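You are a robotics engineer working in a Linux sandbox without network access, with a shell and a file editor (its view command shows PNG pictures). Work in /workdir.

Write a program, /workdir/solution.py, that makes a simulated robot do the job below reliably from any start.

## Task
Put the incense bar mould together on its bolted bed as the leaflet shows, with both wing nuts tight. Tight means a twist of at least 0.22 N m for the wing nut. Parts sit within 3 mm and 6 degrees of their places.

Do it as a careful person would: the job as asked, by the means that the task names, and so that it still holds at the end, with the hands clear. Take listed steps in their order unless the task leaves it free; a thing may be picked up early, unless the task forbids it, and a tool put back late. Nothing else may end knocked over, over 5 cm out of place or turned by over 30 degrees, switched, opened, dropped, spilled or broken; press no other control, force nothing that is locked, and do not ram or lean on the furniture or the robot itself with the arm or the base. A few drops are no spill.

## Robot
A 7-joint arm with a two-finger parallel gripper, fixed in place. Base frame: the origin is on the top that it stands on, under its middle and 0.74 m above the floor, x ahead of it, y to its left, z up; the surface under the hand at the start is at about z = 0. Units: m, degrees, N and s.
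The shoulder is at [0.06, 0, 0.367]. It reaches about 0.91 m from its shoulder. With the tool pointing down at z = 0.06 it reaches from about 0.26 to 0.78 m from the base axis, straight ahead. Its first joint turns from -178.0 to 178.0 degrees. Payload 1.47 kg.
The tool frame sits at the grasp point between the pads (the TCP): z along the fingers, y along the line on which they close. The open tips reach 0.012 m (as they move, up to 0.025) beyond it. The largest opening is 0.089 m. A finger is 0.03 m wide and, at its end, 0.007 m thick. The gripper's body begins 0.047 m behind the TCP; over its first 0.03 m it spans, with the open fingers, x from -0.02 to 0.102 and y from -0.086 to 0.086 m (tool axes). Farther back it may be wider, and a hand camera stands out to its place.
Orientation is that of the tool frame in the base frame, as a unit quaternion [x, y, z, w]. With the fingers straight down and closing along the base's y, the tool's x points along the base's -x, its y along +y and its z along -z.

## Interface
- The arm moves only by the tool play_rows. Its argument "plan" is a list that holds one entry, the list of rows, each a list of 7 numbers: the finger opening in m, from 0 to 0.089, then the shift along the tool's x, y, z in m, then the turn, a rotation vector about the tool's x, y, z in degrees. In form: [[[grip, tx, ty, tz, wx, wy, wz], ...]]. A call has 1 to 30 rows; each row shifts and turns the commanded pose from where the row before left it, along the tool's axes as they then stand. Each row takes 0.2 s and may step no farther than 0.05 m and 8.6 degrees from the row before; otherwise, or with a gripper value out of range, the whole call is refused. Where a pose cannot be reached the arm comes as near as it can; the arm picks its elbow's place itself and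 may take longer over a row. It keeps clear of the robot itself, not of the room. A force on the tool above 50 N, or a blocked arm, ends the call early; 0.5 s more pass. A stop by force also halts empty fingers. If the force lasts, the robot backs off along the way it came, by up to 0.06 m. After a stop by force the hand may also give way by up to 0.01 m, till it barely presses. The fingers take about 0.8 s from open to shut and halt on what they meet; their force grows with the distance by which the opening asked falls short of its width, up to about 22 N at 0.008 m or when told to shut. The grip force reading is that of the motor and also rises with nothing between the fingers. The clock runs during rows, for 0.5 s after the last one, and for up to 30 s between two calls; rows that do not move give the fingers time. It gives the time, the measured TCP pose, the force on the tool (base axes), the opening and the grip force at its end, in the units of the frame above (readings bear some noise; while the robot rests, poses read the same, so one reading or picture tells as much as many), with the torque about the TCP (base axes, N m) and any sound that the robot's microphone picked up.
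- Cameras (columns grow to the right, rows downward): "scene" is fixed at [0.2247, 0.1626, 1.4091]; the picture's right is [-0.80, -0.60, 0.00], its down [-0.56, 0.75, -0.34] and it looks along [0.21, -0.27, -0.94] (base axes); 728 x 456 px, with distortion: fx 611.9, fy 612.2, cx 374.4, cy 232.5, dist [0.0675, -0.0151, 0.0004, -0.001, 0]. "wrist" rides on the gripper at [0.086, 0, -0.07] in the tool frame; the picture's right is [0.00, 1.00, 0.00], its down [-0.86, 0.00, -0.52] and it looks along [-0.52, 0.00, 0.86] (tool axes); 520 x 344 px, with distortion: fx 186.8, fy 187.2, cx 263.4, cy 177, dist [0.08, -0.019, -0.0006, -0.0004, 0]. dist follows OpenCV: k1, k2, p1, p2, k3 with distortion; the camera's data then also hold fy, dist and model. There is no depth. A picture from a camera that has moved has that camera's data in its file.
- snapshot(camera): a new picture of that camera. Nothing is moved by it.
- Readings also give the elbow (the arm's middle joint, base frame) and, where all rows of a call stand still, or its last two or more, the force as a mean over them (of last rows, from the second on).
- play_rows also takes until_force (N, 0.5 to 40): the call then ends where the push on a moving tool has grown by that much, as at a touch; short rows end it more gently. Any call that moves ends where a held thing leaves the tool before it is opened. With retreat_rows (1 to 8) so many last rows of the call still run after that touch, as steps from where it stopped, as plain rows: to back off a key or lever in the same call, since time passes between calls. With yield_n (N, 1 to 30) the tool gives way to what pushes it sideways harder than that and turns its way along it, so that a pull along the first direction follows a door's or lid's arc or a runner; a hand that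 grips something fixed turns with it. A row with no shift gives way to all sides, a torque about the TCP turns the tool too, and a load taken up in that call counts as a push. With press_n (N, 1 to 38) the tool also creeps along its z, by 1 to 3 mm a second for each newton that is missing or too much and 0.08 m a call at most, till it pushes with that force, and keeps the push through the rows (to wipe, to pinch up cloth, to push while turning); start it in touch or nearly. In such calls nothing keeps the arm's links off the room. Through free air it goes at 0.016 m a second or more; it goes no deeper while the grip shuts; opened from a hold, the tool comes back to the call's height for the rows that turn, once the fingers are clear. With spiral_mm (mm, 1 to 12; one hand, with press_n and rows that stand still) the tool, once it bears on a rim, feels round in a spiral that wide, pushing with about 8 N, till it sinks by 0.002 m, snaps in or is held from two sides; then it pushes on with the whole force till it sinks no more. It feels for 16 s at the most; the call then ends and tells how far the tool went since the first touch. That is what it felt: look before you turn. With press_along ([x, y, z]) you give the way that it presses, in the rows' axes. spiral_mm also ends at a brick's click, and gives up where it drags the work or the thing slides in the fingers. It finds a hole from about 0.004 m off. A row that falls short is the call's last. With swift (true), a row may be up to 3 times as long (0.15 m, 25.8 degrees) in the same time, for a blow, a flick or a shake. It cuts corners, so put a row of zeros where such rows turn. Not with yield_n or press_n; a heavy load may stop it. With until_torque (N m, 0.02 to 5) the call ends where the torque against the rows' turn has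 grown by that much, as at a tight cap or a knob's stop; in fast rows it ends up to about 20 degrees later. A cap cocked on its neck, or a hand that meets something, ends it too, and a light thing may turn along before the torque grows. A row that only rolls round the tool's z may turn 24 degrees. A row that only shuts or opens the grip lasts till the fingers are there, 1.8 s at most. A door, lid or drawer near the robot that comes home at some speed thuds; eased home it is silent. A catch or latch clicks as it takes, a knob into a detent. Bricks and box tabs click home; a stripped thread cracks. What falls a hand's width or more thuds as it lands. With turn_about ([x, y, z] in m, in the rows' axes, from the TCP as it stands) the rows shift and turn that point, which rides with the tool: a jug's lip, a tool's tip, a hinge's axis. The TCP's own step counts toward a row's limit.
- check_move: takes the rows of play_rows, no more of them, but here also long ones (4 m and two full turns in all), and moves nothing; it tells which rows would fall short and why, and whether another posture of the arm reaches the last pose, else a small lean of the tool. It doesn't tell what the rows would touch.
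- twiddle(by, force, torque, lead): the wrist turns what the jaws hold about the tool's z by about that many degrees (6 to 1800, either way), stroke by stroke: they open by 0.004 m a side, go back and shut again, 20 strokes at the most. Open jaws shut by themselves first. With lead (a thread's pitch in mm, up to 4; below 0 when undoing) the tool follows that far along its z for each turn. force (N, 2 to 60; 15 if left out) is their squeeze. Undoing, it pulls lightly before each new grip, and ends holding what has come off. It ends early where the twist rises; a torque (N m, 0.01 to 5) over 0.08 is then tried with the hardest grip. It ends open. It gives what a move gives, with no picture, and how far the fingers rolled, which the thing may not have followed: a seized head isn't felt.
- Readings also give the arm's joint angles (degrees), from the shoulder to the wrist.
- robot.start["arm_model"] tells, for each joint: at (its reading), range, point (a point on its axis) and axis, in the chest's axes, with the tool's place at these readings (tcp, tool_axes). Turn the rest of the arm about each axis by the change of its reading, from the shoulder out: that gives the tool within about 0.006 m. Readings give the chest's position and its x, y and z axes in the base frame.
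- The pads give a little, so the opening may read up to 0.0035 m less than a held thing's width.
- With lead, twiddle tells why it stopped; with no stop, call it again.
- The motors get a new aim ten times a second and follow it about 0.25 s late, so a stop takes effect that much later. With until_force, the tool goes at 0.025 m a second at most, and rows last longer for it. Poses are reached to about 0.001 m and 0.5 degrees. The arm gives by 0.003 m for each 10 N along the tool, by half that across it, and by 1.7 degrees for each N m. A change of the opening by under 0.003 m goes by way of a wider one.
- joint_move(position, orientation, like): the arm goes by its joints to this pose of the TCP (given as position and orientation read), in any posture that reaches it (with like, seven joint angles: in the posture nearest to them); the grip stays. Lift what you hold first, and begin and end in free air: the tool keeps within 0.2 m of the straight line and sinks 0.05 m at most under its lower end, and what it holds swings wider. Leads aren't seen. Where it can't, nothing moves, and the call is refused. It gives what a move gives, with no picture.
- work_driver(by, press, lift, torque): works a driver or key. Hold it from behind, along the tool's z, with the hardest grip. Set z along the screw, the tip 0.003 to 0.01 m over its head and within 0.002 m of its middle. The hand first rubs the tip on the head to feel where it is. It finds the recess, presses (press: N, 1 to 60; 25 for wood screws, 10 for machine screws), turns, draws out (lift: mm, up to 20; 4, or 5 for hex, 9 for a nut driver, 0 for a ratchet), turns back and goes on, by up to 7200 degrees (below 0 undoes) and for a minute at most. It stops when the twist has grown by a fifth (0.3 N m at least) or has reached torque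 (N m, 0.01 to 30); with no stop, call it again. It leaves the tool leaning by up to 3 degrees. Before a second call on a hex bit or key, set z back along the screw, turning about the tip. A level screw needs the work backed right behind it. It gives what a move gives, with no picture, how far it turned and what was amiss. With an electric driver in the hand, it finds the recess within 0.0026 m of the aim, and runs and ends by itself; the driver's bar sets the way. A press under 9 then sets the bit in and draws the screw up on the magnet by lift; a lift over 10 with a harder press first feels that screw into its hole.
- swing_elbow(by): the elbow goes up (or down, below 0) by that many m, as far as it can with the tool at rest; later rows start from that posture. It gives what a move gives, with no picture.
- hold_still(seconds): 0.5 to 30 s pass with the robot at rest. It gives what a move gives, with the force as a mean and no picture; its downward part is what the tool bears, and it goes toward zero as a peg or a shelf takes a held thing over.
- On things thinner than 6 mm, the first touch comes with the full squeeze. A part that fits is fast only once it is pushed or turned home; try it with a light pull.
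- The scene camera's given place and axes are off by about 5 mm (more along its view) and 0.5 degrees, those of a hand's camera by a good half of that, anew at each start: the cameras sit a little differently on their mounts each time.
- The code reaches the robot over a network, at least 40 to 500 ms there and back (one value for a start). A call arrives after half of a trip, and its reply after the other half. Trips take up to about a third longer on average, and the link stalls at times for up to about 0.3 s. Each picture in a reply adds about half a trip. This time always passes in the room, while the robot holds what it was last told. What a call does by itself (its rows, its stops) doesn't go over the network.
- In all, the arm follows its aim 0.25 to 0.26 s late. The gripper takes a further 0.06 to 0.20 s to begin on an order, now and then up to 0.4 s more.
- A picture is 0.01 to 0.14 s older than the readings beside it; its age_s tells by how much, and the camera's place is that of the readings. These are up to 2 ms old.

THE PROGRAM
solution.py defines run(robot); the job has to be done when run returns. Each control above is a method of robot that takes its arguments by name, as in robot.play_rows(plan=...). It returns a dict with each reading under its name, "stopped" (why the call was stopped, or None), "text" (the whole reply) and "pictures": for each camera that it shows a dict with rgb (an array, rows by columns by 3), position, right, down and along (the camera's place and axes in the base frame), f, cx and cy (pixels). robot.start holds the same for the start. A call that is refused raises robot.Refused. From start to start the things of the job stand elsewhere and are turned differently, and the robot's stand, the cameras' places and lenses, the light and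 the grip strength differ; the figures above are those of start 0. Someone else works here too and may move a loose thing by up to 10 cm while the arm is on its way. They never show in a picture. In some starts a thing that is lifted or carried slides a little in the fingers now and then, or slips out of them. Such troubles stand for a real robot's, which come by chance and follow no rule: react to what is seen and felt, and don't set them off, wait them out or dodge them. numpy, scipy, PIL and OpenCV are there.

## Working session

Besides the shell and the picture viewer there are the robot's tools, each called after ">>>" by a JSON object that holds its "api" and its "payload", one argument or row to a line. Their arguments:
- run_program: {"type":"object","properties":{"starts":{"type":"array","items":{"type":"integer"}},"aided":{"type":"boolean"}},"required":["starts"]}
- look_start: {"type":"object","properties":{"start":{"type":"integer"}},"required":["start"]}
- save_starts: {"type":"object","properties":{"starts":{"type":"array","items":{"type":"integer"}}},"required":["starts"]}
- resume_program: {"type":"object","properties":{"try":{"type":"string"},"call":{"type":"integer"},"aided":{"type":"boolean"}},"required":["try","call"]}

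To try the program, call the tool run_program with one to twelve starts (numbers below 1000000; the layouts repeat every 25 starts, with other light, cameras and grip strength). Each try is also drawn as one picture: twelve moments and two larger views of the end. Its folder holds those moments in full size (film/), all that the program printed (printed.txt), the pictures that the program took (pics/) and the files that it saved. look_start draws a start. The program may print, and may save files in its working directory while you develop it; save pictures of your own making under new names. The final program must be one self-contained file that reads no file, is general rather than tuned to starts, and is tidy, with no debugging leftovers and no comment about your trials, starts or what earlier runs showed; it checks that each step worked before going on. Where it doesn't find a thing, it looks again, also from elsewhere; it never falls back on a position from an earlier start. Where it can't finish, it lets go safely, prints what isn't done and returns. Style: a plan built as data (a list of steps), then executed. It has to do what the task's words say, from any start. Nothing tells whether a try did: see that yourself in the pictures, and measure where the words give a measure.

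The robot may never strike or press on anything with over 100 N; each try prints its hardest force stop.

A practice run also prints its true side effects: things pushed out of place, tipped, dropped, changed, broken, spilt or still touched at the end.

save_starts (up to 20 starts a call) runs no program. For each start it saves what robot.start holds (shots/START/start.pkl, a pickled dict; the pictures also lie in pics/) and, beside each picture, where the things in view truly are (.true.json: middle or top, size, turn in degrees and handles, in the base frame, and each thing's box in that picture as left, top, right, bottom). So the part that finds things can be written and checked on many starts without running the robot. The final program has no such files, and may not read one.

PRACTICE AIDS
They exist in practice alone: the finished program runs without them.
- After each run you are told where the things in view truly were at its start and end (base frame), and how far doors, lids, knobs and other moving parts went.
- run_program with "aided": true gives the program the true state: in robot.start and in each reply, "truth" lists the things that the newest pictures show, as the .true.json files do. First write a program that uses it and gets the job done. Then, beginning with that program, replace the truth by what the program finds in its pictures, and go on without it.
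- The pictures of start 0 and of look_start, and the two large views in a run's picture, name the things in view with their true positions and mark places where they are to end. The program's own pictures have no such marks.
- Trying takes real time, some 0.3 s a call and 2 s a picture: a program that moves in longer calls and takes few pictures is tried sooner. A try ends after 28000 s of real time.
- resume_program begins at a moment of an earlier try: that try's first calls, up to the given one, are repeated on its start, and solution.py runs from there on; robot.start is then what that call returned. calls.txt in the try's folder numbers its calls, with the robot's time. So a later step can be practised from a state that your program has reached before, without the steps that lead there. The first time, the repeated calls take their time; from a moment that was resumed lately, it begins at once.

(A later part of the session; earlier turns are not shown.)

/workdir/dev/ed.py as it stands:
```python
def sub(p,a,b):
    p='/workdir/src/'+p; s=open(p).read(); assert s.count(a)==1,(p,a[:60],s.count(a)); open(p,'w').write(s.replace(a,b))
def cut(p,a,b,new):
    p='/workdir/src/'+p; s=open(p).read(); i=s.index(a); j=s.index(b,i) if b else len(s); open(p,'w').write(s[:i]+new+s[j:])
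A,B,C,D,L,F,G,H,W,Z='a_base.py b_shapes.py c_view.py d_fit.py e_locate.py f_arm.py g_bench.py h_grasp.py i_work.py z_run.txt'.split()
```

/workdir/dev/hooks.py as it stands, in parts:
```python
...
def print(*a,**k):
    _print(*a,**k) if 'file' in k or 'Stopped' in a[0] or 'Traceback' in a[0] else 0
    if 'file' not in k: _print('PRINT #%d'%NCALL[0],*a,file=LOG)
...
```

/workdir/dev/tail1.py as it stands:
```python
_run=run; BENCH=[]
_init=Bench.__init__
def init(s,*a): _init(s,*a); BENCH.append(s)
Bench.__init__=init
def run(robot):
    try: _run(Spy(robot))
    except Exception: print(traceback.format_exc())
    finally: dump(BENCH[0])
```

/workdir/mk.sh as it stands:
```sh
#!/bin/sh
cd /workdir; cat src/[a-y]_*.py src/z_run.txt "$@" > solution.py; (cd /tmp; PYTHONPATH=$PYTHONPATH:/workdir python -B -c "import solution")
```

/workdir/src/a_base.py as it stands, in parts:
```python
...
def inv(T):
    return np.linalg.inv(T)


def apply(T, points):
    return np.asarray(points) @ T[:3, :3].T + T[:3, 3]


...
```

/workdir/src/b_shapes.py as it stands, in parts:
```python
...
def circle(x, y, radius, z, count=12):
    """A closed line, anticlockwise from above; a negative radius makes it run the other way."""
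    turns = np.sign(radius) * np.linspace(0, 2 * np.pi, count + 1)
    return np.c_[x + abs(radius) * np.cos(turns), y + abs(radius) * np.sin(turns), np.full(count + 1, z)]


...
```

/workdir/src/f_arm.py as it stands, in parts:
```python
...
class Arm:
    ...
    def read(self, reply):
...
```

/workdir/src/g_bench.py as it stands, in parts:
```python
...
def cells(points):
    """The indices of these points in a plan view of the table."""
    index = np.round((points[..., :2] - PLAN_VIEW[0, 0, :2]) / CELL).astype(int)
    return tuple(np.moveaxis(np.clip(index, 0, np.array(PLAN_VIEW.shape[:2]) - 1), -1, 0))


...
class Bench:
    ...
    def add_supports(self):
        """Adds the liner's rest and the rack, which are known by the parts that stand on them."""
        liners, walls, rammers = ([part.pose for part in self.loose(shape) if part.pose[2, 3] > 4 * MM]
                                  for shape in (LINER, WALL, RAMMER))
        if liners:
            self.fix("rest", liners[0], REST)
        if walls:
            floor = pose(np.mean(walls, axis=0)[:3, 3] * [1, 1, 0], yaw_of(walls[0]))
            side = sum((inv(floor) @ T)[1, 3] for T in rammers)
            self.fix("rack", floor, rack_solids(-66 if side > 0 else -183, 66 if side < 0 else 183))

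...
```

View /tmp/m.png

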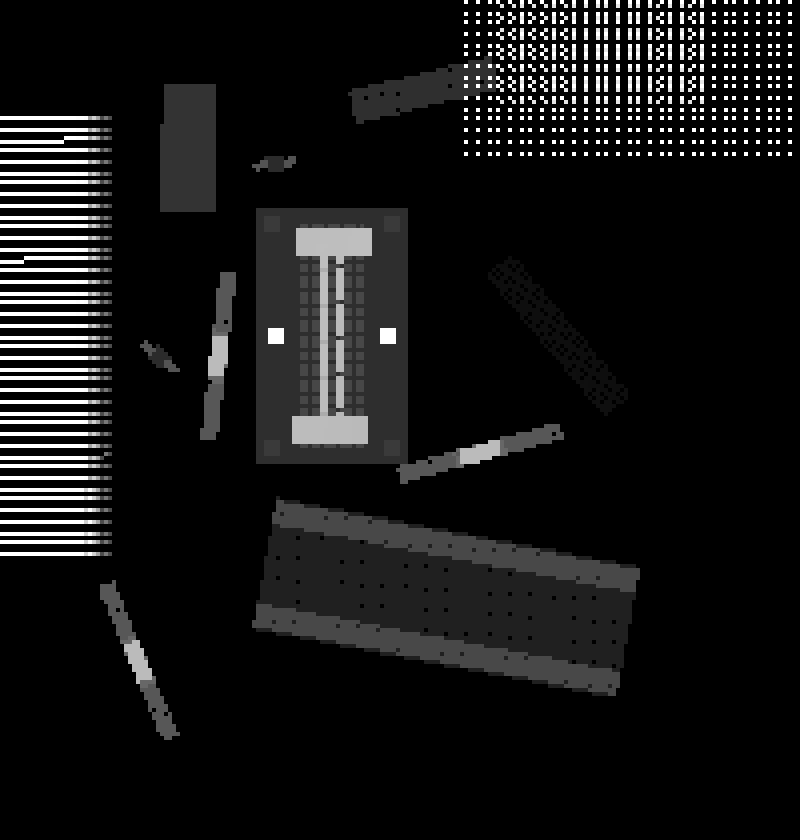

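```bash
cd /workdir && cat > /tmp/e1.py <<'EOF'
exec(open('/workdir/dev/ed.py').read())
sub(G,'''            side = sum((inv(floor) @ T)[1, 3] for T in rammers)
''','''            left, right = (self.bare[cells(apply(floor, circle(0, y, 0.04, 0)))].mean() for y in (0.125, -0.125))
            side = sum((inv(floor) @ T)[1, 3] for T in rammers) or round(right - left)
''')
EOF
python /tmp/e1.py; cat > /tmp/t.py <<'EOF'
exec(open('/workdir/dev/dd.py').read())
for d in sorted(glob.glob('/workdir/runs/016_*')+glob.glob('/workdir/runs/02*')):
    st=pickle.load(open(d+'/views.pkl','rb'))[0]; floor,s=st['fixtures']['rack']
    print(d[-11:],s[0,:,1],[round(st['bare'][cells(apply(floor, circle(0, y, 0.04, 0)))].mean(),2) for y in (0.125, -0.125)])
EOF
python /tmp/t.py | awk '{printf "%s; ",$0}'; ./mk.sh dev/hooks.py dev/force.py dev/tail1.py; python -c "import solution"
```

```text
016_start15 [-0.081   0.1681] [np.float64(0.0), np.float64(1.0)]; 016_start16 [-0.1991  0.05  ] [np.float64(1.0), np.float64(0.0)]; 016_start17 [-0.1991  0.0499] [np.float64(1.0), np.float64(0.0)]; 016_start18 [-0.081   0.0878] [np.float64(0.0), np.float64(1.0)]; 016_start19 [-0.2294  0.019 ] [np.float64(0.85), np.float64(0.0)]; 016_start20 [-0.1189  0.0498] [np.float64(1.0), np.float64(0.0)]; 016_start21 [-0.0499  0.1989] [np.float64(0.0), np.float64(1.0)]; 016_start22 [-0.1369  0.112 ] [np.float64(0.77), np.float64(0.38)]; 016_start23 [-0.2296  0.019 ] [np.float64(1.0), np.float64(0.08)]; 016_start24 [-0.1993  0.05  ] [np.float64(1.0), np.float64(0.0)]; 020_start10 [-0.183  0.066] [np.float64(1.0), np.float64(0.0)]; 020_start11 [-0.183  0.183] [np.float64(1.0), np.float64(0.0)]; 020_start13 [-0.183  0.183] [np.float64(0.0), np.float64(1.0)]; /020_start5 [-0.066  0.183] [np.float64(0.0), np.float64(1.0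)]; /020_start7 [-0.183  0.066] [np.float64(1.0), np.float64(0.0)]; /020_start8 [-0.066  0.183] [np.float64(0.0), np.float64(1.0)]; 021_start26 [-0.066  0.183] [np.float64(0.0), np.float64(1.0)]; 021_start29 [-0.183  0.066] [np.float64(1.0), np.float64(0.0)]; 021_start30 [-0.066  0.183] [np.float64(0.0), np.float64(1.0)]; 021_start32 [-0.183  0.066] [np.float64(1.0), np.float64(0.0)]; 021_start34 [-0.183  0.066] [np.float64(1.0), np.float64(0.0)]; 021_start36 [-0.183  0.066] [np.float64(1.0), np.float64(0.0)]; 021_start38 [-0.183  0.183] [np.float64(0.0), np.float64(1.0)]; 021_start43 [-0.066  0.183] [np.float64(0.0), np.float64(1.0)]; 
```

>>> {"api": "run_program", "payload": {
  "starts": [25,27,28,37,39,40,42,44],
  "aided": true
}}

```text
start 25: the program ran to its end; ended at 1388 s after 756 calls; force stops 0; side effects: none; picture: runs/022_start25/film.png
truly, at the start (base frame, m): mould liner middle [0.211, -0.368, 0.017], turned 179.0 degrees; end comb middle [0.523, -0.052, 0.015], turned -18.0 degrees; end comb middle [0.2, -0.227, 0.015], turned 171.0 degrees; mould wall middle [0.693, -0.107, 0.023], turned -174.0 degrees; mould wall middle [0.696, -0.138, 0.023], turned -174.0 degrees; mould wall middle [0.7, -0.168, 0.023], turned -174.0 degrees; mould wall middle [0.703, -0.199, 0.023], turned -174.0 degrees; rammer middle [0.525, -0.338, 0.024], turned 169.0 degrees; rammer middle [0.712, -0.277, 0.032], turned -174.0 degrees; rammer middle [0.716, -0.316, 0.032], turned -174.0 degrees; press bar middle [0.126, -0.175, 0.006], turned 172.0 degrees; wing nut middle [0.395, -0.353, 0.011], turned -54.0 degrees; wing nut middle [0.29, -0.306, 0.011], turned -8.0 degrees; mould leaflet middle [0.435, -0.534, 0.133], turned 180.0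 degrees
truly, at the end (base frame, m): mould liner middle [0.434, -0.22, 0.015], turned -180.0 degrees; end comb middle [0.34, -0.22, 0.033], turned -180.0 degrees; end comb middle [0.53, -0.22, 0.033], turned -1.0 degrees; mould wall middle [0.436, -0.229, 0.033], turned -180.0 degrees; mould wall middle [0.434, -0.211, 0.033], turned 0.0 degrees; mould wall middle [0.434, -0.246, 0.033], turned -180.0 degrees; mould wall middle [0.434, -0.193, 0.033], turned -180.0 degrees; rammer middle [0.434, -0.238, 0.042], turned -180.0 degrees; rammer middle [0.436, -0.201, 0.042], turned -180.0 degrees; rammer middle [0.436, -0.221, 0.042], turned -180.0 degrees; press bar middle [0.435, -0.219, 0.082], turned -180.0 degrees; wing nut middle [0.435, -0.164, 0.099], turned 35.0 degrees; wing nut middle [0.435, -0.276, 0.099], turned -118.0 degrees; mould leaflet middle [0.435, -0.534, 0.133], turned 180.0 degrees; liner rest middle [0.211, -0.368, 0.007], turned 179.0 degrees; parts rack middle [0.704, -0.211, 0.009], turned -174.0 degrees
truly, parts that move: brown mailer right inner wall turns from 90 (shut) to 0 (open) degrees: -0 at the start, -0 to -0 on the way, -0 at the end; brown mailer right wall top turns from 90 (shut) to 0 (open) degrees: -0 at the start, -0 to -0 on the way, -0 at the end

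start 27: the program ran to its end; ended at 1410 s after 724 calls; force stops 0; side effects: none; picture: runs/022_start27/film.png
truly, at the start (base frame, m): mould liner middle [0.292, -0.383, 0.017], turned -178.0 degrees; end comb middle [0.504, -0.043, 0.015], turned 74.0 degrees; end comb middle [0.406, -0.02, 0.015], turned -123.0 degrees; mould wall middle [0.694, -0.155, 0.023], turned 175.0 degrees; mould wall middle [0.692, -0.186, 0.023], turned 175.0 degrees; mould wall middle [0.689, -0.217, 0.023], turned 175.0 degrees; mould wall middle [0.687, -0.248, 0.023], turned 175.0 degrees; rammer middle [0.684, -0.286, 0.032], turned 175.0 degrees; rammer middle [0.68, -0.326, 0.032], turned 175.0 degrees; rammer middle [0.677, -0.366, 0.032], turned 175.0 degrees; press bar middle [0.182, -0.381, 0.006], turned -2.0 degrees; wing nut middle [0.416, -0.102, 0.011], turned -149.0 degrees; wing nut middle [0.267, -0.31, 0.011], turned 58.0 degrees; parts rack middle [0.686, -0.26, 0.009], turned 175.0 degrees
truly, at the end (base frame, m): mould liner middle [0.435, -0.22, 0.015], turned 0.0 degrees; end comb middle [0.53, -0.22, 0.033], turned 0.0 degrees; end comb middle [0.34, -0.22, 0.033], turned -180.0 degrees; mould wall middle [0.435, -0.229, 0.033], turned -180.0 degrees; mould wall middle [0.435, -0.211, 0.033], turned -180.0 degrees; mould wall middle [0.435, -0.246, 0.033], turned -180.0 degrees; mould wall middle [0.434, -0.193, 0.033], turned -180.0 degrees; rammer middle [0.434, -0.238, 0.042], turned -180.0 degrees; rammer middle [0.434, -0.221, 0.042], turned -180.0 degrees; rammer middle [0.435, -0.202, 0.042], turned -180.0 degrees; press bar middle [0.435, -0.219, 0.082], turned 0.0 degrees; wing nut middle [0.435, -0.276,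 0.099], turned -173.0 degrees; wing nut middle [0.435, -0.164, 0.099], turned -144.0 degrees; mould leaflet middle [0.435, -0.534, 0.133], turned 180.0 degrees; liner rest middle [0.295, -0.383, 0.007], turned -178.0 degrees; parts rack middle [0.686, -0.26, 0.009], turned 175.0 degrees
truly, parts that move: brown mailer right inner wall turns from 90 (shut) to 0 (open) degrees: -0 at the start, -0 to -0 on the way, -0 at the end; brown mailer right wall top turns from 90 (shut) to 0 (open) degrees: -0 at the start, -0 to -0 on the way, -0 at the end

start 28: the program ran to its end; ended at 1472 s after 759 calls; force stops 0; side effects: none; picture: runs/022_start28/film.png
truly, at the start (base frame, m): mould liner middle [0.214, -0.429, 0.017], turned -179.0 degrees; end comb middle [0.505, -0.418, 0.015], turned 66.0 degrees; end comb middle [0.457, -0.139, 0.015], turned 179.0 degrees; mould wall middle [0.677, -0.231, 0.023], turned -177.0 degrees; mould wall middle [0.678, -0.262, 0.023], turned -177.0 degrees; mould wall middle [0.68, -0.292, 0.023], turned -177.0 degrees; mould wall middle [0.681, -0.323, 0.023], turned -177.0 degrees; rammer middle [0.594, -0.102, 0.024], turned 144.0 degrees; rammer middle [0.685, -0.401, 0.032], turned -177.0 degrees; rammer middle [0.688, -0.441, 0.032], turned -177.0 degrees; press bar middle [0.116, -0.204, 0.006], turned -151.0 degrees; wing nut middle [0.371, -0.118, 0.011], turned -159.0 degrees; wing nut middle [0.205, -0.366, 0.011], turned 19.0 degrees; parts rack middle [0.682, -0.335, 0.009], turned -177.0 degrees
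truly, at the end (base frame, m): mould liner middle [0.436, -0.271, 0.015], turned 0.0 degrees; end comb middle [0.34, -0.27, 0.033], turned 180.0 degrees; end comb middle [0.53, -0.27, 0.033], turned 0.0 degrees; mould wall middle [0.434, -0.279, 0.033], turned 180.0 degrees; mould wall middle [0.435, -0.261, 0.033], turned -180.0 degrees; mould wall middle [0.435, -0.296, 0.033], turned -180.0 degrees; mould wall middle [0.435, -0.243, 0.033], turned 0.0 degrees; rammer middle [0.435, -0.288, 0.042], turned 180.0 degrees; rammer middle [0.434, -0.252, 0.042], turned 180.0 degrees; rammer middle [0.435, -0.27, 0.042], turned 180.0 degrees; press bar middle [0.435, -0.271, 0.082], turned -180.0 degrees; wing nut middle [0.435, -0.326, 0.099], turned -165.0 degrees; wing nut middle [0.435, -0.214, 0.099], turned -150.0 degrees; mould leaflet middle [0.419, -0.577, 0.133], turned 179.0 degrees; liner rest middle [0.214, -0.429, 0.007], turned -179.0 degrees; parts rack middle [0.682, -0.336, 0.009], turned -177.0 degrees
truly, parts that move: brown mailer right inner wall turns from 90 (shut) to 0 (open) degrees: -0 at the start, -0 to -0 on the way, -0 at the end; brown mailer right wall top turns from 90 (shut) to 0 (open) degrees: -0 at the start, -0 to -0 on the way, -0 at the end

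start 37: the program ran to its end; ended at 1732 s after 861 calls; force stops 0; side effects: none; picture: runs/022_start37/film.png
truly, at the start (base frame, m): mould liner middle [0.418, -0.178, 0.017], turned -139.0 degrees; end comb middle [0.553, -0.018, 0.015], turned 78.0 degrees; end comb middle [0.359, 0.252, 0.015], turned -151.0 degrees; mould wall middle [0.598, 0.313, 0.023], turned -123.0 degrees; mould wall middle [0.624, 0.296, 0.023], turned -123.0 degrees; mould wall middle [0.65, 0.279, 0.023], turned -123.0 degrees; mould wall middle [0.676, 0.263, 0.023], turned -123.0 degrees; rammer middle [0.708, 0.242, 0.032], turned -123.0 degrees; rammer middle [0.411, 0.179, 0.024], turned 50.0 degrees; rammer middle [0.894, 0.106, 0.024], turned 67.0 degrees; press bar middle [0.262, -0.128, 0.006], turned -113.0 degrees; wing nut middle [0.279, -0.025, 0.011], turned 158.0 degrees; wing nut middle [0.262, 0.086, 0.011], turned -8.0 degrees; square incense bar middle [0.21, -0.366, 0.008], turned -45.0 degrees; square incense bar middle [0.177, -0.332, 0.008], turned -45.0 degrees; square incense bar middle [0.243, -0.399, 0.008], turned -45.0 degrees
truly, at the end (base frame, m): mould liner middle [0.463, 0.082, 0.015], turned -135.0 degrees; end comb middle [0.53, 0.148, 0.033], turned 45.0 degrees; end comb middle [0.396, 0.014, 0.033], turned -135.0 degrees; mould wall middle [0.47, 0.075, 0.033], turned -135.0 degrees; mould wall middle [0.457, 0.088, 0.033], turned -135.0 degrees; mould wall middle [0.481, 0.062, 0.033], turned -135.0 degrees; mould wall middle [0.444, 0.1, 0.033], turned 45.0 degrees; rammer middle [0.45, 0.094, 0.042], turned -135.0 degrees; rammer middle [0.475, 0.069, 0.042], turned -135.0 degrees; rammer middle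 [0.463, 0.08, 0.042], turned 45.0 degrees; press bar middle [0.464, 0.081, 0.082], turned -136.0 degrees; wing nut middle [0.503, 0.042, 0.099], turned -114.0 degrees; wing nut middle [0.424, 0.121, 0.099], turned -100.0 degrees; mould leaflet middle [0.674, -0.141, 0.133], turned -134.0 degrees; liner rest middle [0.418, -0.178, 0.007], turned -139.0 degrees; parts rack middle [0.686, 0.256, 0.009], turned -123.0 degrees
truly, parts that move: brown mailer right inner wall turns from 90 (shut) to 0 (open) degrees: -0 at the start, -0 to -0 on the way, -0 at the end; brown mailer right wall top turns from 90 (shut) to 0 (open) degrees: -0 at the start, -0 to -0 on the way, -0 at the end

start 39: the program ran to its end; ended at 3585 s after 1706 calls; force stops 0; side effects: none; picture: runs/022_start39/film.png
truly, at the start (base frame, m): mould liner middle [0.218, -0.375, 0.017], turned 157.0 degrees; end comb middle [0.418, -0.102, 0.015], turned 18.0 degrees; end comb middle [0.193, -0.165, 0.015], turned -161.0 degrees; mould wall middle [0.634, -0.22, 0.023], turned -180.0 degrees; mould wall middle [0.634, -0.251, 0.023], turned -180.0 degrees; mould wall middle [0.635, -0.282, 0.023], turned -180.0 degrees; mould wall middle [0.635, -0.313, 0.023], turned -180.0 degrees; rammer middle [0.599, -0.092, 0.024], turned -11.0 degrees; rammer middle [0.635, -0.391, 0.032], turned -180.0 degrees; rammer middle [0.635, -0.431, 0.032], turned -180.0 degrees; press bar middle [0.038, -0.199, 0.006], turned 171.0 degrees; wing nut middle [0.299, -0.094, 0.011], turned -49.0 degrees; wing nut middle [0.043, -0.362, 0.011], turned 45.0 degrees
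truly, at the end (base frame, m): mould liner middle [0.385, -0.27, 0.015], turned -180.0 degrees; end comb middle [0.48, -0.27, 0.033], turned 0.0 degrees; end comb middle [0.29, -0.27, 0.033], turned 180.0 degrees; mould wall middle [0.386, -0.279, 0.033], turned 180.0 degrees; mould wall middle [0.386, -0.261, 0.033], turned 180.0 degrees; mould wall middle [0.385, -0.296, 0.033], turned 180.0 degrees; mould wall middle [0.384, -0.244, 0.033], turned 180.0 degrees; rammer middle [0.384, -0.288, 0.042], turned 0.0 degrees; rammer middle [0.385, -0.27, 0.042], turned 180.0 degrees; rammer middle [0.384, -0.253, 0.042], turned -180.0 degrees; press bar middle [0.385, -0.271, 0.082], turned -180.0 degrees; wing nut middle [0.394, -0.223, 0.02], turned 62.0 degrees; wing nut middle [0.385, -0.214, 0.099], turned -170.0 degrees; liner rest middle [0.218, -0.375, 0.007], turned 157.0 degrees; notched divider middle [-0.11, -0.202, 0.023], turned 180.0 degrees; notched divider middle [-0.11, -0.234, 0.023], turned 180.0 degrees
truly, parts that move: brown mailer right inner wall turns from 90 (shut) to 0 (open) degrees: -0 at the start, -0 to -0 on the way, -0 at the end; brown mailer right wall top turns from 90 (shut) to 0 (open) degrees: -0 at the start, -0 to -0 on the way, -0 at the end
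solution.py:697: RuntimeWarning: overflow encountered in square
  score += np.maximum(1 - (distances[sector, row, column] / tolerance) ** 2, 0).reshape(len(face), -1).mean(axis=1)
Stopped, since no wing nut is to be seen. Not done: second wing nut, tight.

start 40: the program ran to its end; ended at 3526 s after 1537 calls; force stops 0; side effects: none; picture: runs/022_start40/film.png
truly, at the start (base frame, m): mould liner middle [0.168, -0.345, 0.017], turned 176.0 degrees; end comb middle [0.354, -0.117, 0.015], turned -79.0 degrees; end comb middle [0.17, -0.142, 0.015], turned -152.0 degrees; mould wall middle [0.689, -0.093, 0.023], turned 177.0 degrees; mould wall middle [0.688, -0.124, 0.023], turned 177.0 degrees; mould wall middle [0.686, -0.155, 0.023], turned 177.0 degrees; mould wall middle [0.684, -0.186, 0.023], turned 177.0 degrees; rammer middle [0.682, -0.224, 0.032], turned 177.0 degrees; rammer middle [0.68, -0.264, 0.032], turned 177.0 degrees; rammer middle [0.678, -0.304, 0.032], turned 177.0 degrees; press bar middle [0.092, -0.201, 0.006], turned -179.0 degrees; wing nut middle [0.442, -0.348, 0.011], turned -36.0 degrees; wing nut middle [0.333, -0.376, 0.011], turned 76.0 degrees; mould leaflet middle [0.435, -0.534, 0.133], turned 180.0 degrees
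truly, at the end (base frame, m): mould liner middle [0.434, -0.22, 0.015], turned 0.0 degrees; end comb middle [0.53, -0.22, 0.033], turned 0.0 degrees; end comb middle [0.34, -0.22, 0.033], turned -180.0 degrees; mould wall middle [0.434, -0.21, 0.033], turned -180.0 degrees; mould wall middle [0.434, -0.229, 0.033], turned 180.0 degrees; mould wall middle [0.434, -0.246, 0.033], turned 180.0 degrees; mould wall middle [0.434, -0.193, 0.033], turned -180.0 degrees; rammer middle [0.435, -0.238, 0.042], turned -180.0 degrees; rammer middle [0.435, -0.201, 0.042], turned 180.0 degrees; rammer middle [0.436, -0.219, 0.042], turned -180.0 degrees; press bar middle [0.436, -0.219, 0.082], turned 180.0 degrees; wing nut middle [0.442, -0.348, 0.011], turned -36.0 degrees; wing nut middle [0.238, -0.246, 0.011], turned 144.0 degrees; liner rest middle [0.172, -0.347, 0.007], turned 175.0 degrees; mould leaflet middle [0.435, -0.534, 0.133], turned 180.0 degrees; long divider middle [-0.06, -0.248, 0.023], turned -180.0 degrees
truly, parts that move: brown mailer right inner wall turns from 90 (shut) to 0 (open) degrees: -0 at the start, -0 to -0 on the way, -0 at the end; brown mailer right wall top turns from 90 (shut) to 0 (open) degrees: -0 at the start, -0 to -0 on the way, -0 at the end
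Stopped, since there were too many setbacks. Not done: first wing nut, tight; second wing nut, tight.

start 42: the program ran to its end; ended at 1636 s after 726 calls; force stops 0; side effects: none; picture: runs/022_start42/film.png
truly, at the start (base frame, m): mould liner middle [0.169, -0.348, 0.017], turned -172.0 degrees; end comb middle [0.443, -0.397, 0.015], turned 140.0 degrees; end comb middle [0.322, -0.129, 0.015], turned 164.0 degrees; mould wall middle [0.701, -0.236, 0.023], turned -176.0 degrees; mould wall middle [0.703, -0.267, 0.023], turned -176.0 degrees; mould wall middle [0.705, -0.298, 0.023], turned -176.0 degrees; mould wall middle [0.708, -0.329, 0.023], turned -176.0 degrees; rammer middle [0.71, -0.367, 0.032], turned -176.0 degrees; rammer middle [0.621, -0.042, 0.024], turned 48.0 degrees; rammer middle [0.716, -0.446, 0.032], turned -176.0 degrees; press bar middle [0.113, -0.242, 0.006], turned 108.0 degrees; wing nut middle [0.323, -0.364, 0.011], turned 102.0 degrees; wing nut middle [0.308, -0.431, 0.011], turned -109.0 degrees
truly, at the end (base frame, m): mould liner middle [0.435, -0.27, 0.015], turned 180.0 degrees; end comb middle [0.34, -0.27, 0.033], turned -180.0 degrees; end comb middle [0.53, -0.27, 0.033], turned 0.0 degrees; mould wall middle [0.434, -0.261, 0.033], turned -180.0 degrees; mould wall middle [0.435, -0.296, 0.033], turned 180.0 degrees; mould wall middle [0.435, -0.278, 0.033], turned 0.0 degrees; mould wall middle [0.434, -0.243, 0.033], turned 0.0 degrees; rammer middle [0.434, -0.251, 0.042], turned -180.0 degrees; rammer middle [0.435, -0.287, 0.042], turned 0.0 degrees; rammer middle [0.434, -0.269, 0.042], turned 180.0 degrees; press bar middle [0.436, -0.271, 0.082], turned -180.0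 degrees; wing nut middle [0.435, -0.326, 0.099], turned 16.0 degrees; wing nut middle [0.435, -0.214, 0.099], turned -150.0 degrees; mould leaflet middle [0.435, -0.584, 0.133], turned 180.0 degrees; liner rest middle [0.169, -0.348, 0.007], turned -172.0 degrees; parts rack middle [0.708, -0.34, 0.009], turned -176.0 degrees
truly, parts that move: brown mailer right inner wall turns from 90 (shut) to 0 (open) degrees: -0 at the start, -0 to -0 on the way, -0 at the end; brown mailer right wall top turns from 90 (shut) to 0 (open) degrees: -0 at the start, -0 to -0 on the way, -0 at the end

start 44: the program ran to its end; ended at 1290 s after 633 calls; force stops 0; side effects: none; picture: runs/022_start44/film.png
truly, at the start (base frame, m): mould liner middle [0.187, -0.425, 0.017], turned -180.0 degrees; end comb middle [0.176, -0.359, 0.015], turned 87.0 degrees; end comb middle [0.379, -0.079, 0.015], turned -99.0 degrees; mould wall middle [0.64, -0.236, 0.023], turned -171.0 degrees; mould wall middle [0.645, -0.267, 0.023], turned -171.0 degrees; mould wall middle [0.65, -0.297, 0.023], turned -171.0 degrees; mould wall middle [0.655, -0.328, 0.023], turned -171.0 degrees; rammer middle [0.531, -0.136, 0.024], turned -169.0 degrees; rammer middle [0.48, -0.413, 0.024], turned -34.0 degrees; rammer middle [0.674, -0.444, 0.032], turned -171.0 degrees; press bar middle [0.061, -0.267, 0.006], turned -154.0 degrees; wing nut middle [0.039, -0.425, 0.011], turned 156.0 degrees; wing nut middle [0.337, -0.148, 0.011], turned -126.0 degrees; mould leaflet middle [0.385, -0.584, 0.133], turned 180.0 degrees
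truly, at the end (base frame, m): mould liner middle [0.385, -0.27, 0.015], turned -180.0 degrees; end comb middle [0.48, -0.27, 0.033], turned 0.0 degrees; end comb middle [0.29, -0.27, 0.033], turned -180.0 degrees; mould wall middle [0.385, -0.278, 0.033], turned -180.0 degrees; mould wall middle [0.384, -0.261, 0.033], turned -180.0 degrees; mould wall middle [0.384, -0.243, 0.033], turned -180.0 degrees; mould wall middle [0.384, -0.296, 0.033], turned 0.0 degrees; rammer middle [0.385, -0.252, 0.042], turned 180.0 degrees; rammer middle [0.384, -0.287, 0.042], turned 0.0 degrees; rammer middle [0.384, -0.269, 0.042], turned 0.0 degrees; press bar middle [0.386, -0.27, 0.082], turned -180.0 degrees; wing nut middle [0.385, -0.214, 0.099], turned 23.0 degrees; wing nut middle [0.385, -0.326, 0.099], turned -168.0 degrees; mould leaflet middle [0.385, -0.584, 0.133], turned 180.0 degrees; liner rest middle [0.187, -0.425, 0.007], turned -180.0 degrees; parts rack middle [0.657, -0.34, 0.009], turned -171.0 degrees
truly, parts that move: brown mailer right inner wall turns from 90 (shut) to 0 (open) degrees: -0 at the start, -0 to -0 on the way, -0 at the end; brown mailer right wall top turns from 90 (shut) to 0 (open) degrees: -0 at the start, -0 to -0 on the way, -0 at the end
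```

```bash
cd /workdir; python dev/sm.py 022 | cut -c1-220
```

```text
022_start25 done 13 t 1388 calls 756 maxJ3 68 J5 173 Fmax (6, 727) 
   DROP end comb [t90] rel [t180] rel 
     #140 the part has slipped in the fingers or out of them. [t90] rel [t0] 
   DROP wall [t4] 
   DROP wall [t12] enterF#327 lowerF#340 
   DROP rammer [t0] enterF#452 
   DROP press bar [t0] 
     #638 the wing nut is not where it was. [t0] rel [t0]
022_start27 done 13 t 1410 calls 724 maxJ3 83 J5 62 Fmax (8, 574) 
   DROP liner [t9] lowerF#179 enterF#186 
   DROP wall [t4] 
   DROP wall [t0] enterF#270 lowerF#277 lowerF#311 
   DROP rammer [t6] enterF#405 
     #470 the part has slipped in the fingers or out of them. [t0] 
   DROP press bar [t0] enterF#521 enterF#527 rel [t0]
022_start28 done 13 t 1472 calls 759 maxJ3 117 J5 118 Fmax (6, 567) 
   DROP end comb [t90] rel [t0] 
   DROP wall [t19] 
   DROP wall [t15] 
   DROP rammer [t0] 
   DROP press bar [t0] 
   DROP wing nut [t0] 
   DROP wing nut [t56] rel [t0] 
   DROP wing nut [t0] rel [t0]
022_start37 done 13 t 1732 calls 861 maxJ3 118 J5 134 Fmax (9, 800) 
   DROP end comb [t90] rel [t90] rel [t0] 
   DROP wall [t90] rel top [t180] 
   DROP rammer [t39 m0.77] rel [t0] rel [t0] rel [t0] 
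   DROP wing nut [t0] rel [t0] 
   DROP wing nut [t0] 
     #659 the fingers met something beside the wing nut. 
   DROP wing nut [t0] rel [t0]
022_start39 done 12 t 3585 calls 1706 maxJ3 61 J5 169 Fmax (5, 1318) 
   DROP liner [t0] enterF#117 enterF#150 lowerF#201 enterF#212 lowerF#222 lowerF#237 
   DROP wall [t13] 
   DROP wall [t10] 
     #345 the part has slipped in the fingers or out of them. [t10] 
   DROP rammer [t3] lowerF#456 
   DROP wing nut [t180] rel [t180] rel [t180] rel [t180] rel [t180] rel [t180] rel 
     #698 the wing nut does not come to stand upright. [t180] rel [?] rel [t180] rel [?] rel [t180] rel [t180] rel 
     #842 the wing nut does not come to stand upright. [?] rel [?] rel [?] rel [?] rel [t180] rel [t180] rel 
     #999 the wing nut does not come to stand upright. [t180] rel [?] rel [?] rel [?] rel [t180] rel [t180] rel 
     #1148 the part has slipped in the fingers or out of them. [t90] rel [t0] 
   DROP wing nut [NOT m0.37] [NOT m0.49] [NOT m0.46] [t114 m0.78] rel dra [NOT m0.33] [NOT m0.41] [NOT m0.40] [t114] dra [NOT m0.40] [t114 m0.63 ERR172#1282] dra [NOT m0.47] [NOT m0.42] [NOT m0.42] [NOT m0.39] [NOT m0.45
     #1538 the wing nut is not where it was. [NOT m0.35] [NOT m0.51] [NOT m0.44] [NOT m0.37] [NOT m0.51] [NOT m0.43] [NOT m0.35] [NOT m0.42] [NOT m0.28] [NOT m0.48] [NOT m0.22] [NOT m0.42] [NOT m0.42] [NOT m0.40] [NOT m0
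     #1703 Stopped, since no wing nut is to be seen. Not done: second wing nut, tight.
022_start40 done 11 t 3526 calls 1537 maxJ3 79 J5 57 Fmax (4, 76) enterF#67 
     #88 the end comb is not where it was. [t0] 
     #109 the part has slipped in the fingers or out of them. [t0] 
   DROP wall [t14] 
   DROP wall [t90] rel 
     #257 the fingers met something beside the wall. rel [t90] rel top [t180] 
   DROP rammer [t18] 
   DROP press bar [t0] enterF#514 
   DROP wing nut [t0] 
   DROP wing nut [t0] rel [t0] 
   DROP wing nut [t180] rel [t180] rel [?] rel [?] rel [t180] rel [?] rel 
     #756 the wing nut does not come to stand upright. [t180] rel [t180] rel [?] rel 
     #829 the part has slipped in the fingers or out of them. [t180] rel [t180] rel [t180] rel [?] rel [?] rel [t180] rel 
     #983 the wing nut does not come to stand upright. [t180] rel [t180] rel [t180] rel [t180 m0.79] rel [?] rel 
     #1110 the part has slipped in the fingers or out of them. [t180] rel [t180] rel [?] [t180] [t180] [?] 
     #1266 the wing nut does not come to stand upright. [t180] [?] [?] [t180] [t180] [?] [t180] [?] [t180] 
     #1534 Stopped, since there were too many setbacks. Not done: first wing nut, tight; second wing nut, tight.
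022_start42 done 13 t 1636 calls 726 maxJ3 117 J5 169 Fmax (35, 573) 
   DROP end comb [t54] rel [t0] lowerF#184 
   DROP wall [t0] 
   DROP rammer [t15] 
   DROP wing nut [t80] rel 
     #562 the fingers met something beside the wing nut. rel 
     #574 the fingers met something beside the wing nut. rel 
     #588 the fingers missed the wing nut. [t79] rel [t90] rel [t0]
022_start44 done 13 t 1290 calls 633 maxJ3 110 J5 175 Fmax (7, 572) 
   DROP end comb [t90] rel [t0] 
   DROP wall [t5] 
   DROP wall [t11] 
     #185 the wall is not where it was. [t11 m0.76] 
   DROP rammer [t90] rel [t0] enterF#405
```

```bash
cd /workdir; ls; wc -l src/*; cat mk.sh; cat src/h_grasp.py
```

```text
dev
log.txt
mk.sh
pics
runs
shots
solution.py
src
src_old
start0
  103 src/a_base.py
  202 src/b_shapes.py
   98 src/c_view.py
  172 src/d_fit.py
   79 src/e_bed.py
  107 src/e_locate.py
  164 src/f_arm.py
  308 src/g_bench.py
   98 src/h_grasp.py
  516 src/i_work.py
   24 src/z_run.txt
 1871 total
#!/bin/sh
cd /workdir; cat src/[a-y]_*.py src/z_run.txt "$@" > solution.py; (cd /tmp; PYTHONPATH=$PYTHONPATH:/workdir python -B -c "import solution")
# ---------------------------------------------------------------- ways to hold a part

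STEEPEST = 66           # degrees by which the fingers may lean when they take or put down a part


@dataclass
class Grasp:
    hand: np.ndarray    # the hand's pose in the part's frame
    width: float
    spare: float        # how much wider the fingers open on their way
    cost: float


def lean_of(hand):
    return 180 - tilt_of(hand)


def seating_grasps(shape):
    """The ways to hold a part from above, as it is held on its way into its seat; the plainest first."""
    ways = []
    for lean, (rank, offset), (depth, tips), flip in itertools.product(
            (0, 15, -15, 30, -30, 45), enumerate(shape.offsets), enumerate(shape.tips), (0, 180)):
        dip = 15 * np.sin(np.radians(lean))
        hand = hand_pose(np.array([offset + dip, 0, tips + abs(dip)]) * MM, 0, lean)
        ways.append(Grasp(pose(yaw=flip) @ backed(hand, tip_depth(shape.width * MM)),
                          shape.width * MM, shape.spare * MM, abs(lean) / 12 + 0.3 * rank + depth))
    return sorted(ways, key=lambda way: way.cost)


def pinches(shape, low, high, axis):
    """The ways to hold a block of a part between its two faces across this axis."""
    width = high[axis] - low[axis]
    spans = [np.arange(a + 0.5 * MM, b, 1 * MM) for a, b in zip(low, high)]
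    spans[axis] = (low[axis] + high[axis]) / 2
    face = np.stack(np.meshgrid(*spans), -1).reshape(-1, 3)
    for side, angle in itertools.product((1, -1), np.radians(np.arange(0, 360, 15))):
        y = side * np.eye(3)[axis]
        z = np.roll([0, np.cos(angle), np.sin(angle)], axis)
        frame = pose(np.where(y == 0, shape.middle, spans[axis]))
        frame[:3, :3] = np.column_stack([np.cross(y, z), y, z])
        yield frame, width, apply(inv(frame), face)


def any_grasps(part):
    """All ways to hold a part as it lies; those that grip most of it, nearest its middle, cost least."""
    shape = part.shape
    for (low, high), axis in itertools.product(shape.blocks, range(3)):
        if high[axis] - low[axis] > WIDEST - 0.012:
            continue
        for frame, width, face in pinches(shape, low, high, axis):
            lean = lean_of(part.pose @ frame)
            for offset in np.array([0, 6, -6, 12, -12, 20, -20, 30, -30, 45, -45, 62, -62]) * MM if lean < STEEPEST else ():
                strip = face[abs(face[:, 0] - offset) < 15 * MM]
                for bite in np.array([22, 16, 11, 7, 4.5, 2.5]) * MM if len(strip) else ():
                    depth = strip[:, 2].min() + bite
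                    touch = strip[strip[:, 2] < depth]
                    if len(touch) >= 25 and bite < np.ptp(strip[:, 2]) + 5 * MM:
                        hand = frame @ pose((offset, 0, depth - tip_depth(width)))
                        cost = (lean / 35) ** 2 + abs(touch[:, 0].mean()) / 0.02 + 100 / len(touch) + 5 * MM / bite
                        yield Grasp(hand, width, 12 * MM, cost)
                        yield Grasp(hand, width, 6 * MM, cost + 2)


def wing_grasps(part):
    """The way to hold a nut that lies on its side, with one wing down: by both wing tips, with level fingers."""
    if part.shape is NUT and abs(part.pose[2, 1]) > 0.7:
        tips = apply(part.pose, np.array([(20, 0, 16.5), (-20, 0, 16.5)]) * MM)
        level = max(tips[:, 2].min() - 2 * MM, 1.1 * MM) + tip_depth(NUT.size[0])
        hand = hand_pose((*tips.mean(axis=0)[:2], level), np.degrees(np.arctan2(part.pose[1, 2], part.pose[0, 2])))
        yield Grasp(inv(part.pose) @ hand @ pose((8 * MM, 0, 0)), 41 * MM, 12 * MM, 0)


def can_topple(shape, grasp):
    """Whether this is a wall held by its two long edges, near its middle."""
    return shape is WALL and abs(grasp.hand[1, 2]) > 0.99 and abs(grasp.hand[0, 3]) < 8 * MM and grasp.width > 0.02


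def attitude(shape, held):
    """How best to put down a part that is held like this: the cost, and its pose over the table's origin.

    It is stood upright, or nearly so, if the hand can lean that far; else it is laid on its side.
    """
    wrist = -held[2, :3]
    ways = [(np.inf, None)]
    for up, cost, lax in ((UP, 0, shape.lax), (-UP, 0 if shape.reversible else 20, shape.lax),
                          ((0, 1, 0), 10, 0), ((0, -1, 0), 10, 0)):
        towards = swing(up, wrist)
        lean = np.degrees(np.linalg.norm(towards))
        eased = np.clip(lean - 45, 0, lax)
        if lean - eased < STEEPEST:
            T = turn(swing(apply(turn(towards * eased / max(lean, 1e-9)), up), UP + [1e-6, 0, 0]))
            lowest = apply(T, corners(shape.solids))[:, 2].min()
            fall = max(lowest - apply(T @ inv(held), corners(hand_solids(0.03)))[:, 2].min() + 1 * MM, 0)
            shift = np.r_[-apply(T, shape.middle)[:2], fall - lowest]
            ways.append((cost + ((lean - eased) / 35) ** 2 + eased / 10 + fall / (1.5 * MM), pose(shift) @ T))
    return min(ways, key=lambda way: way[0])
```

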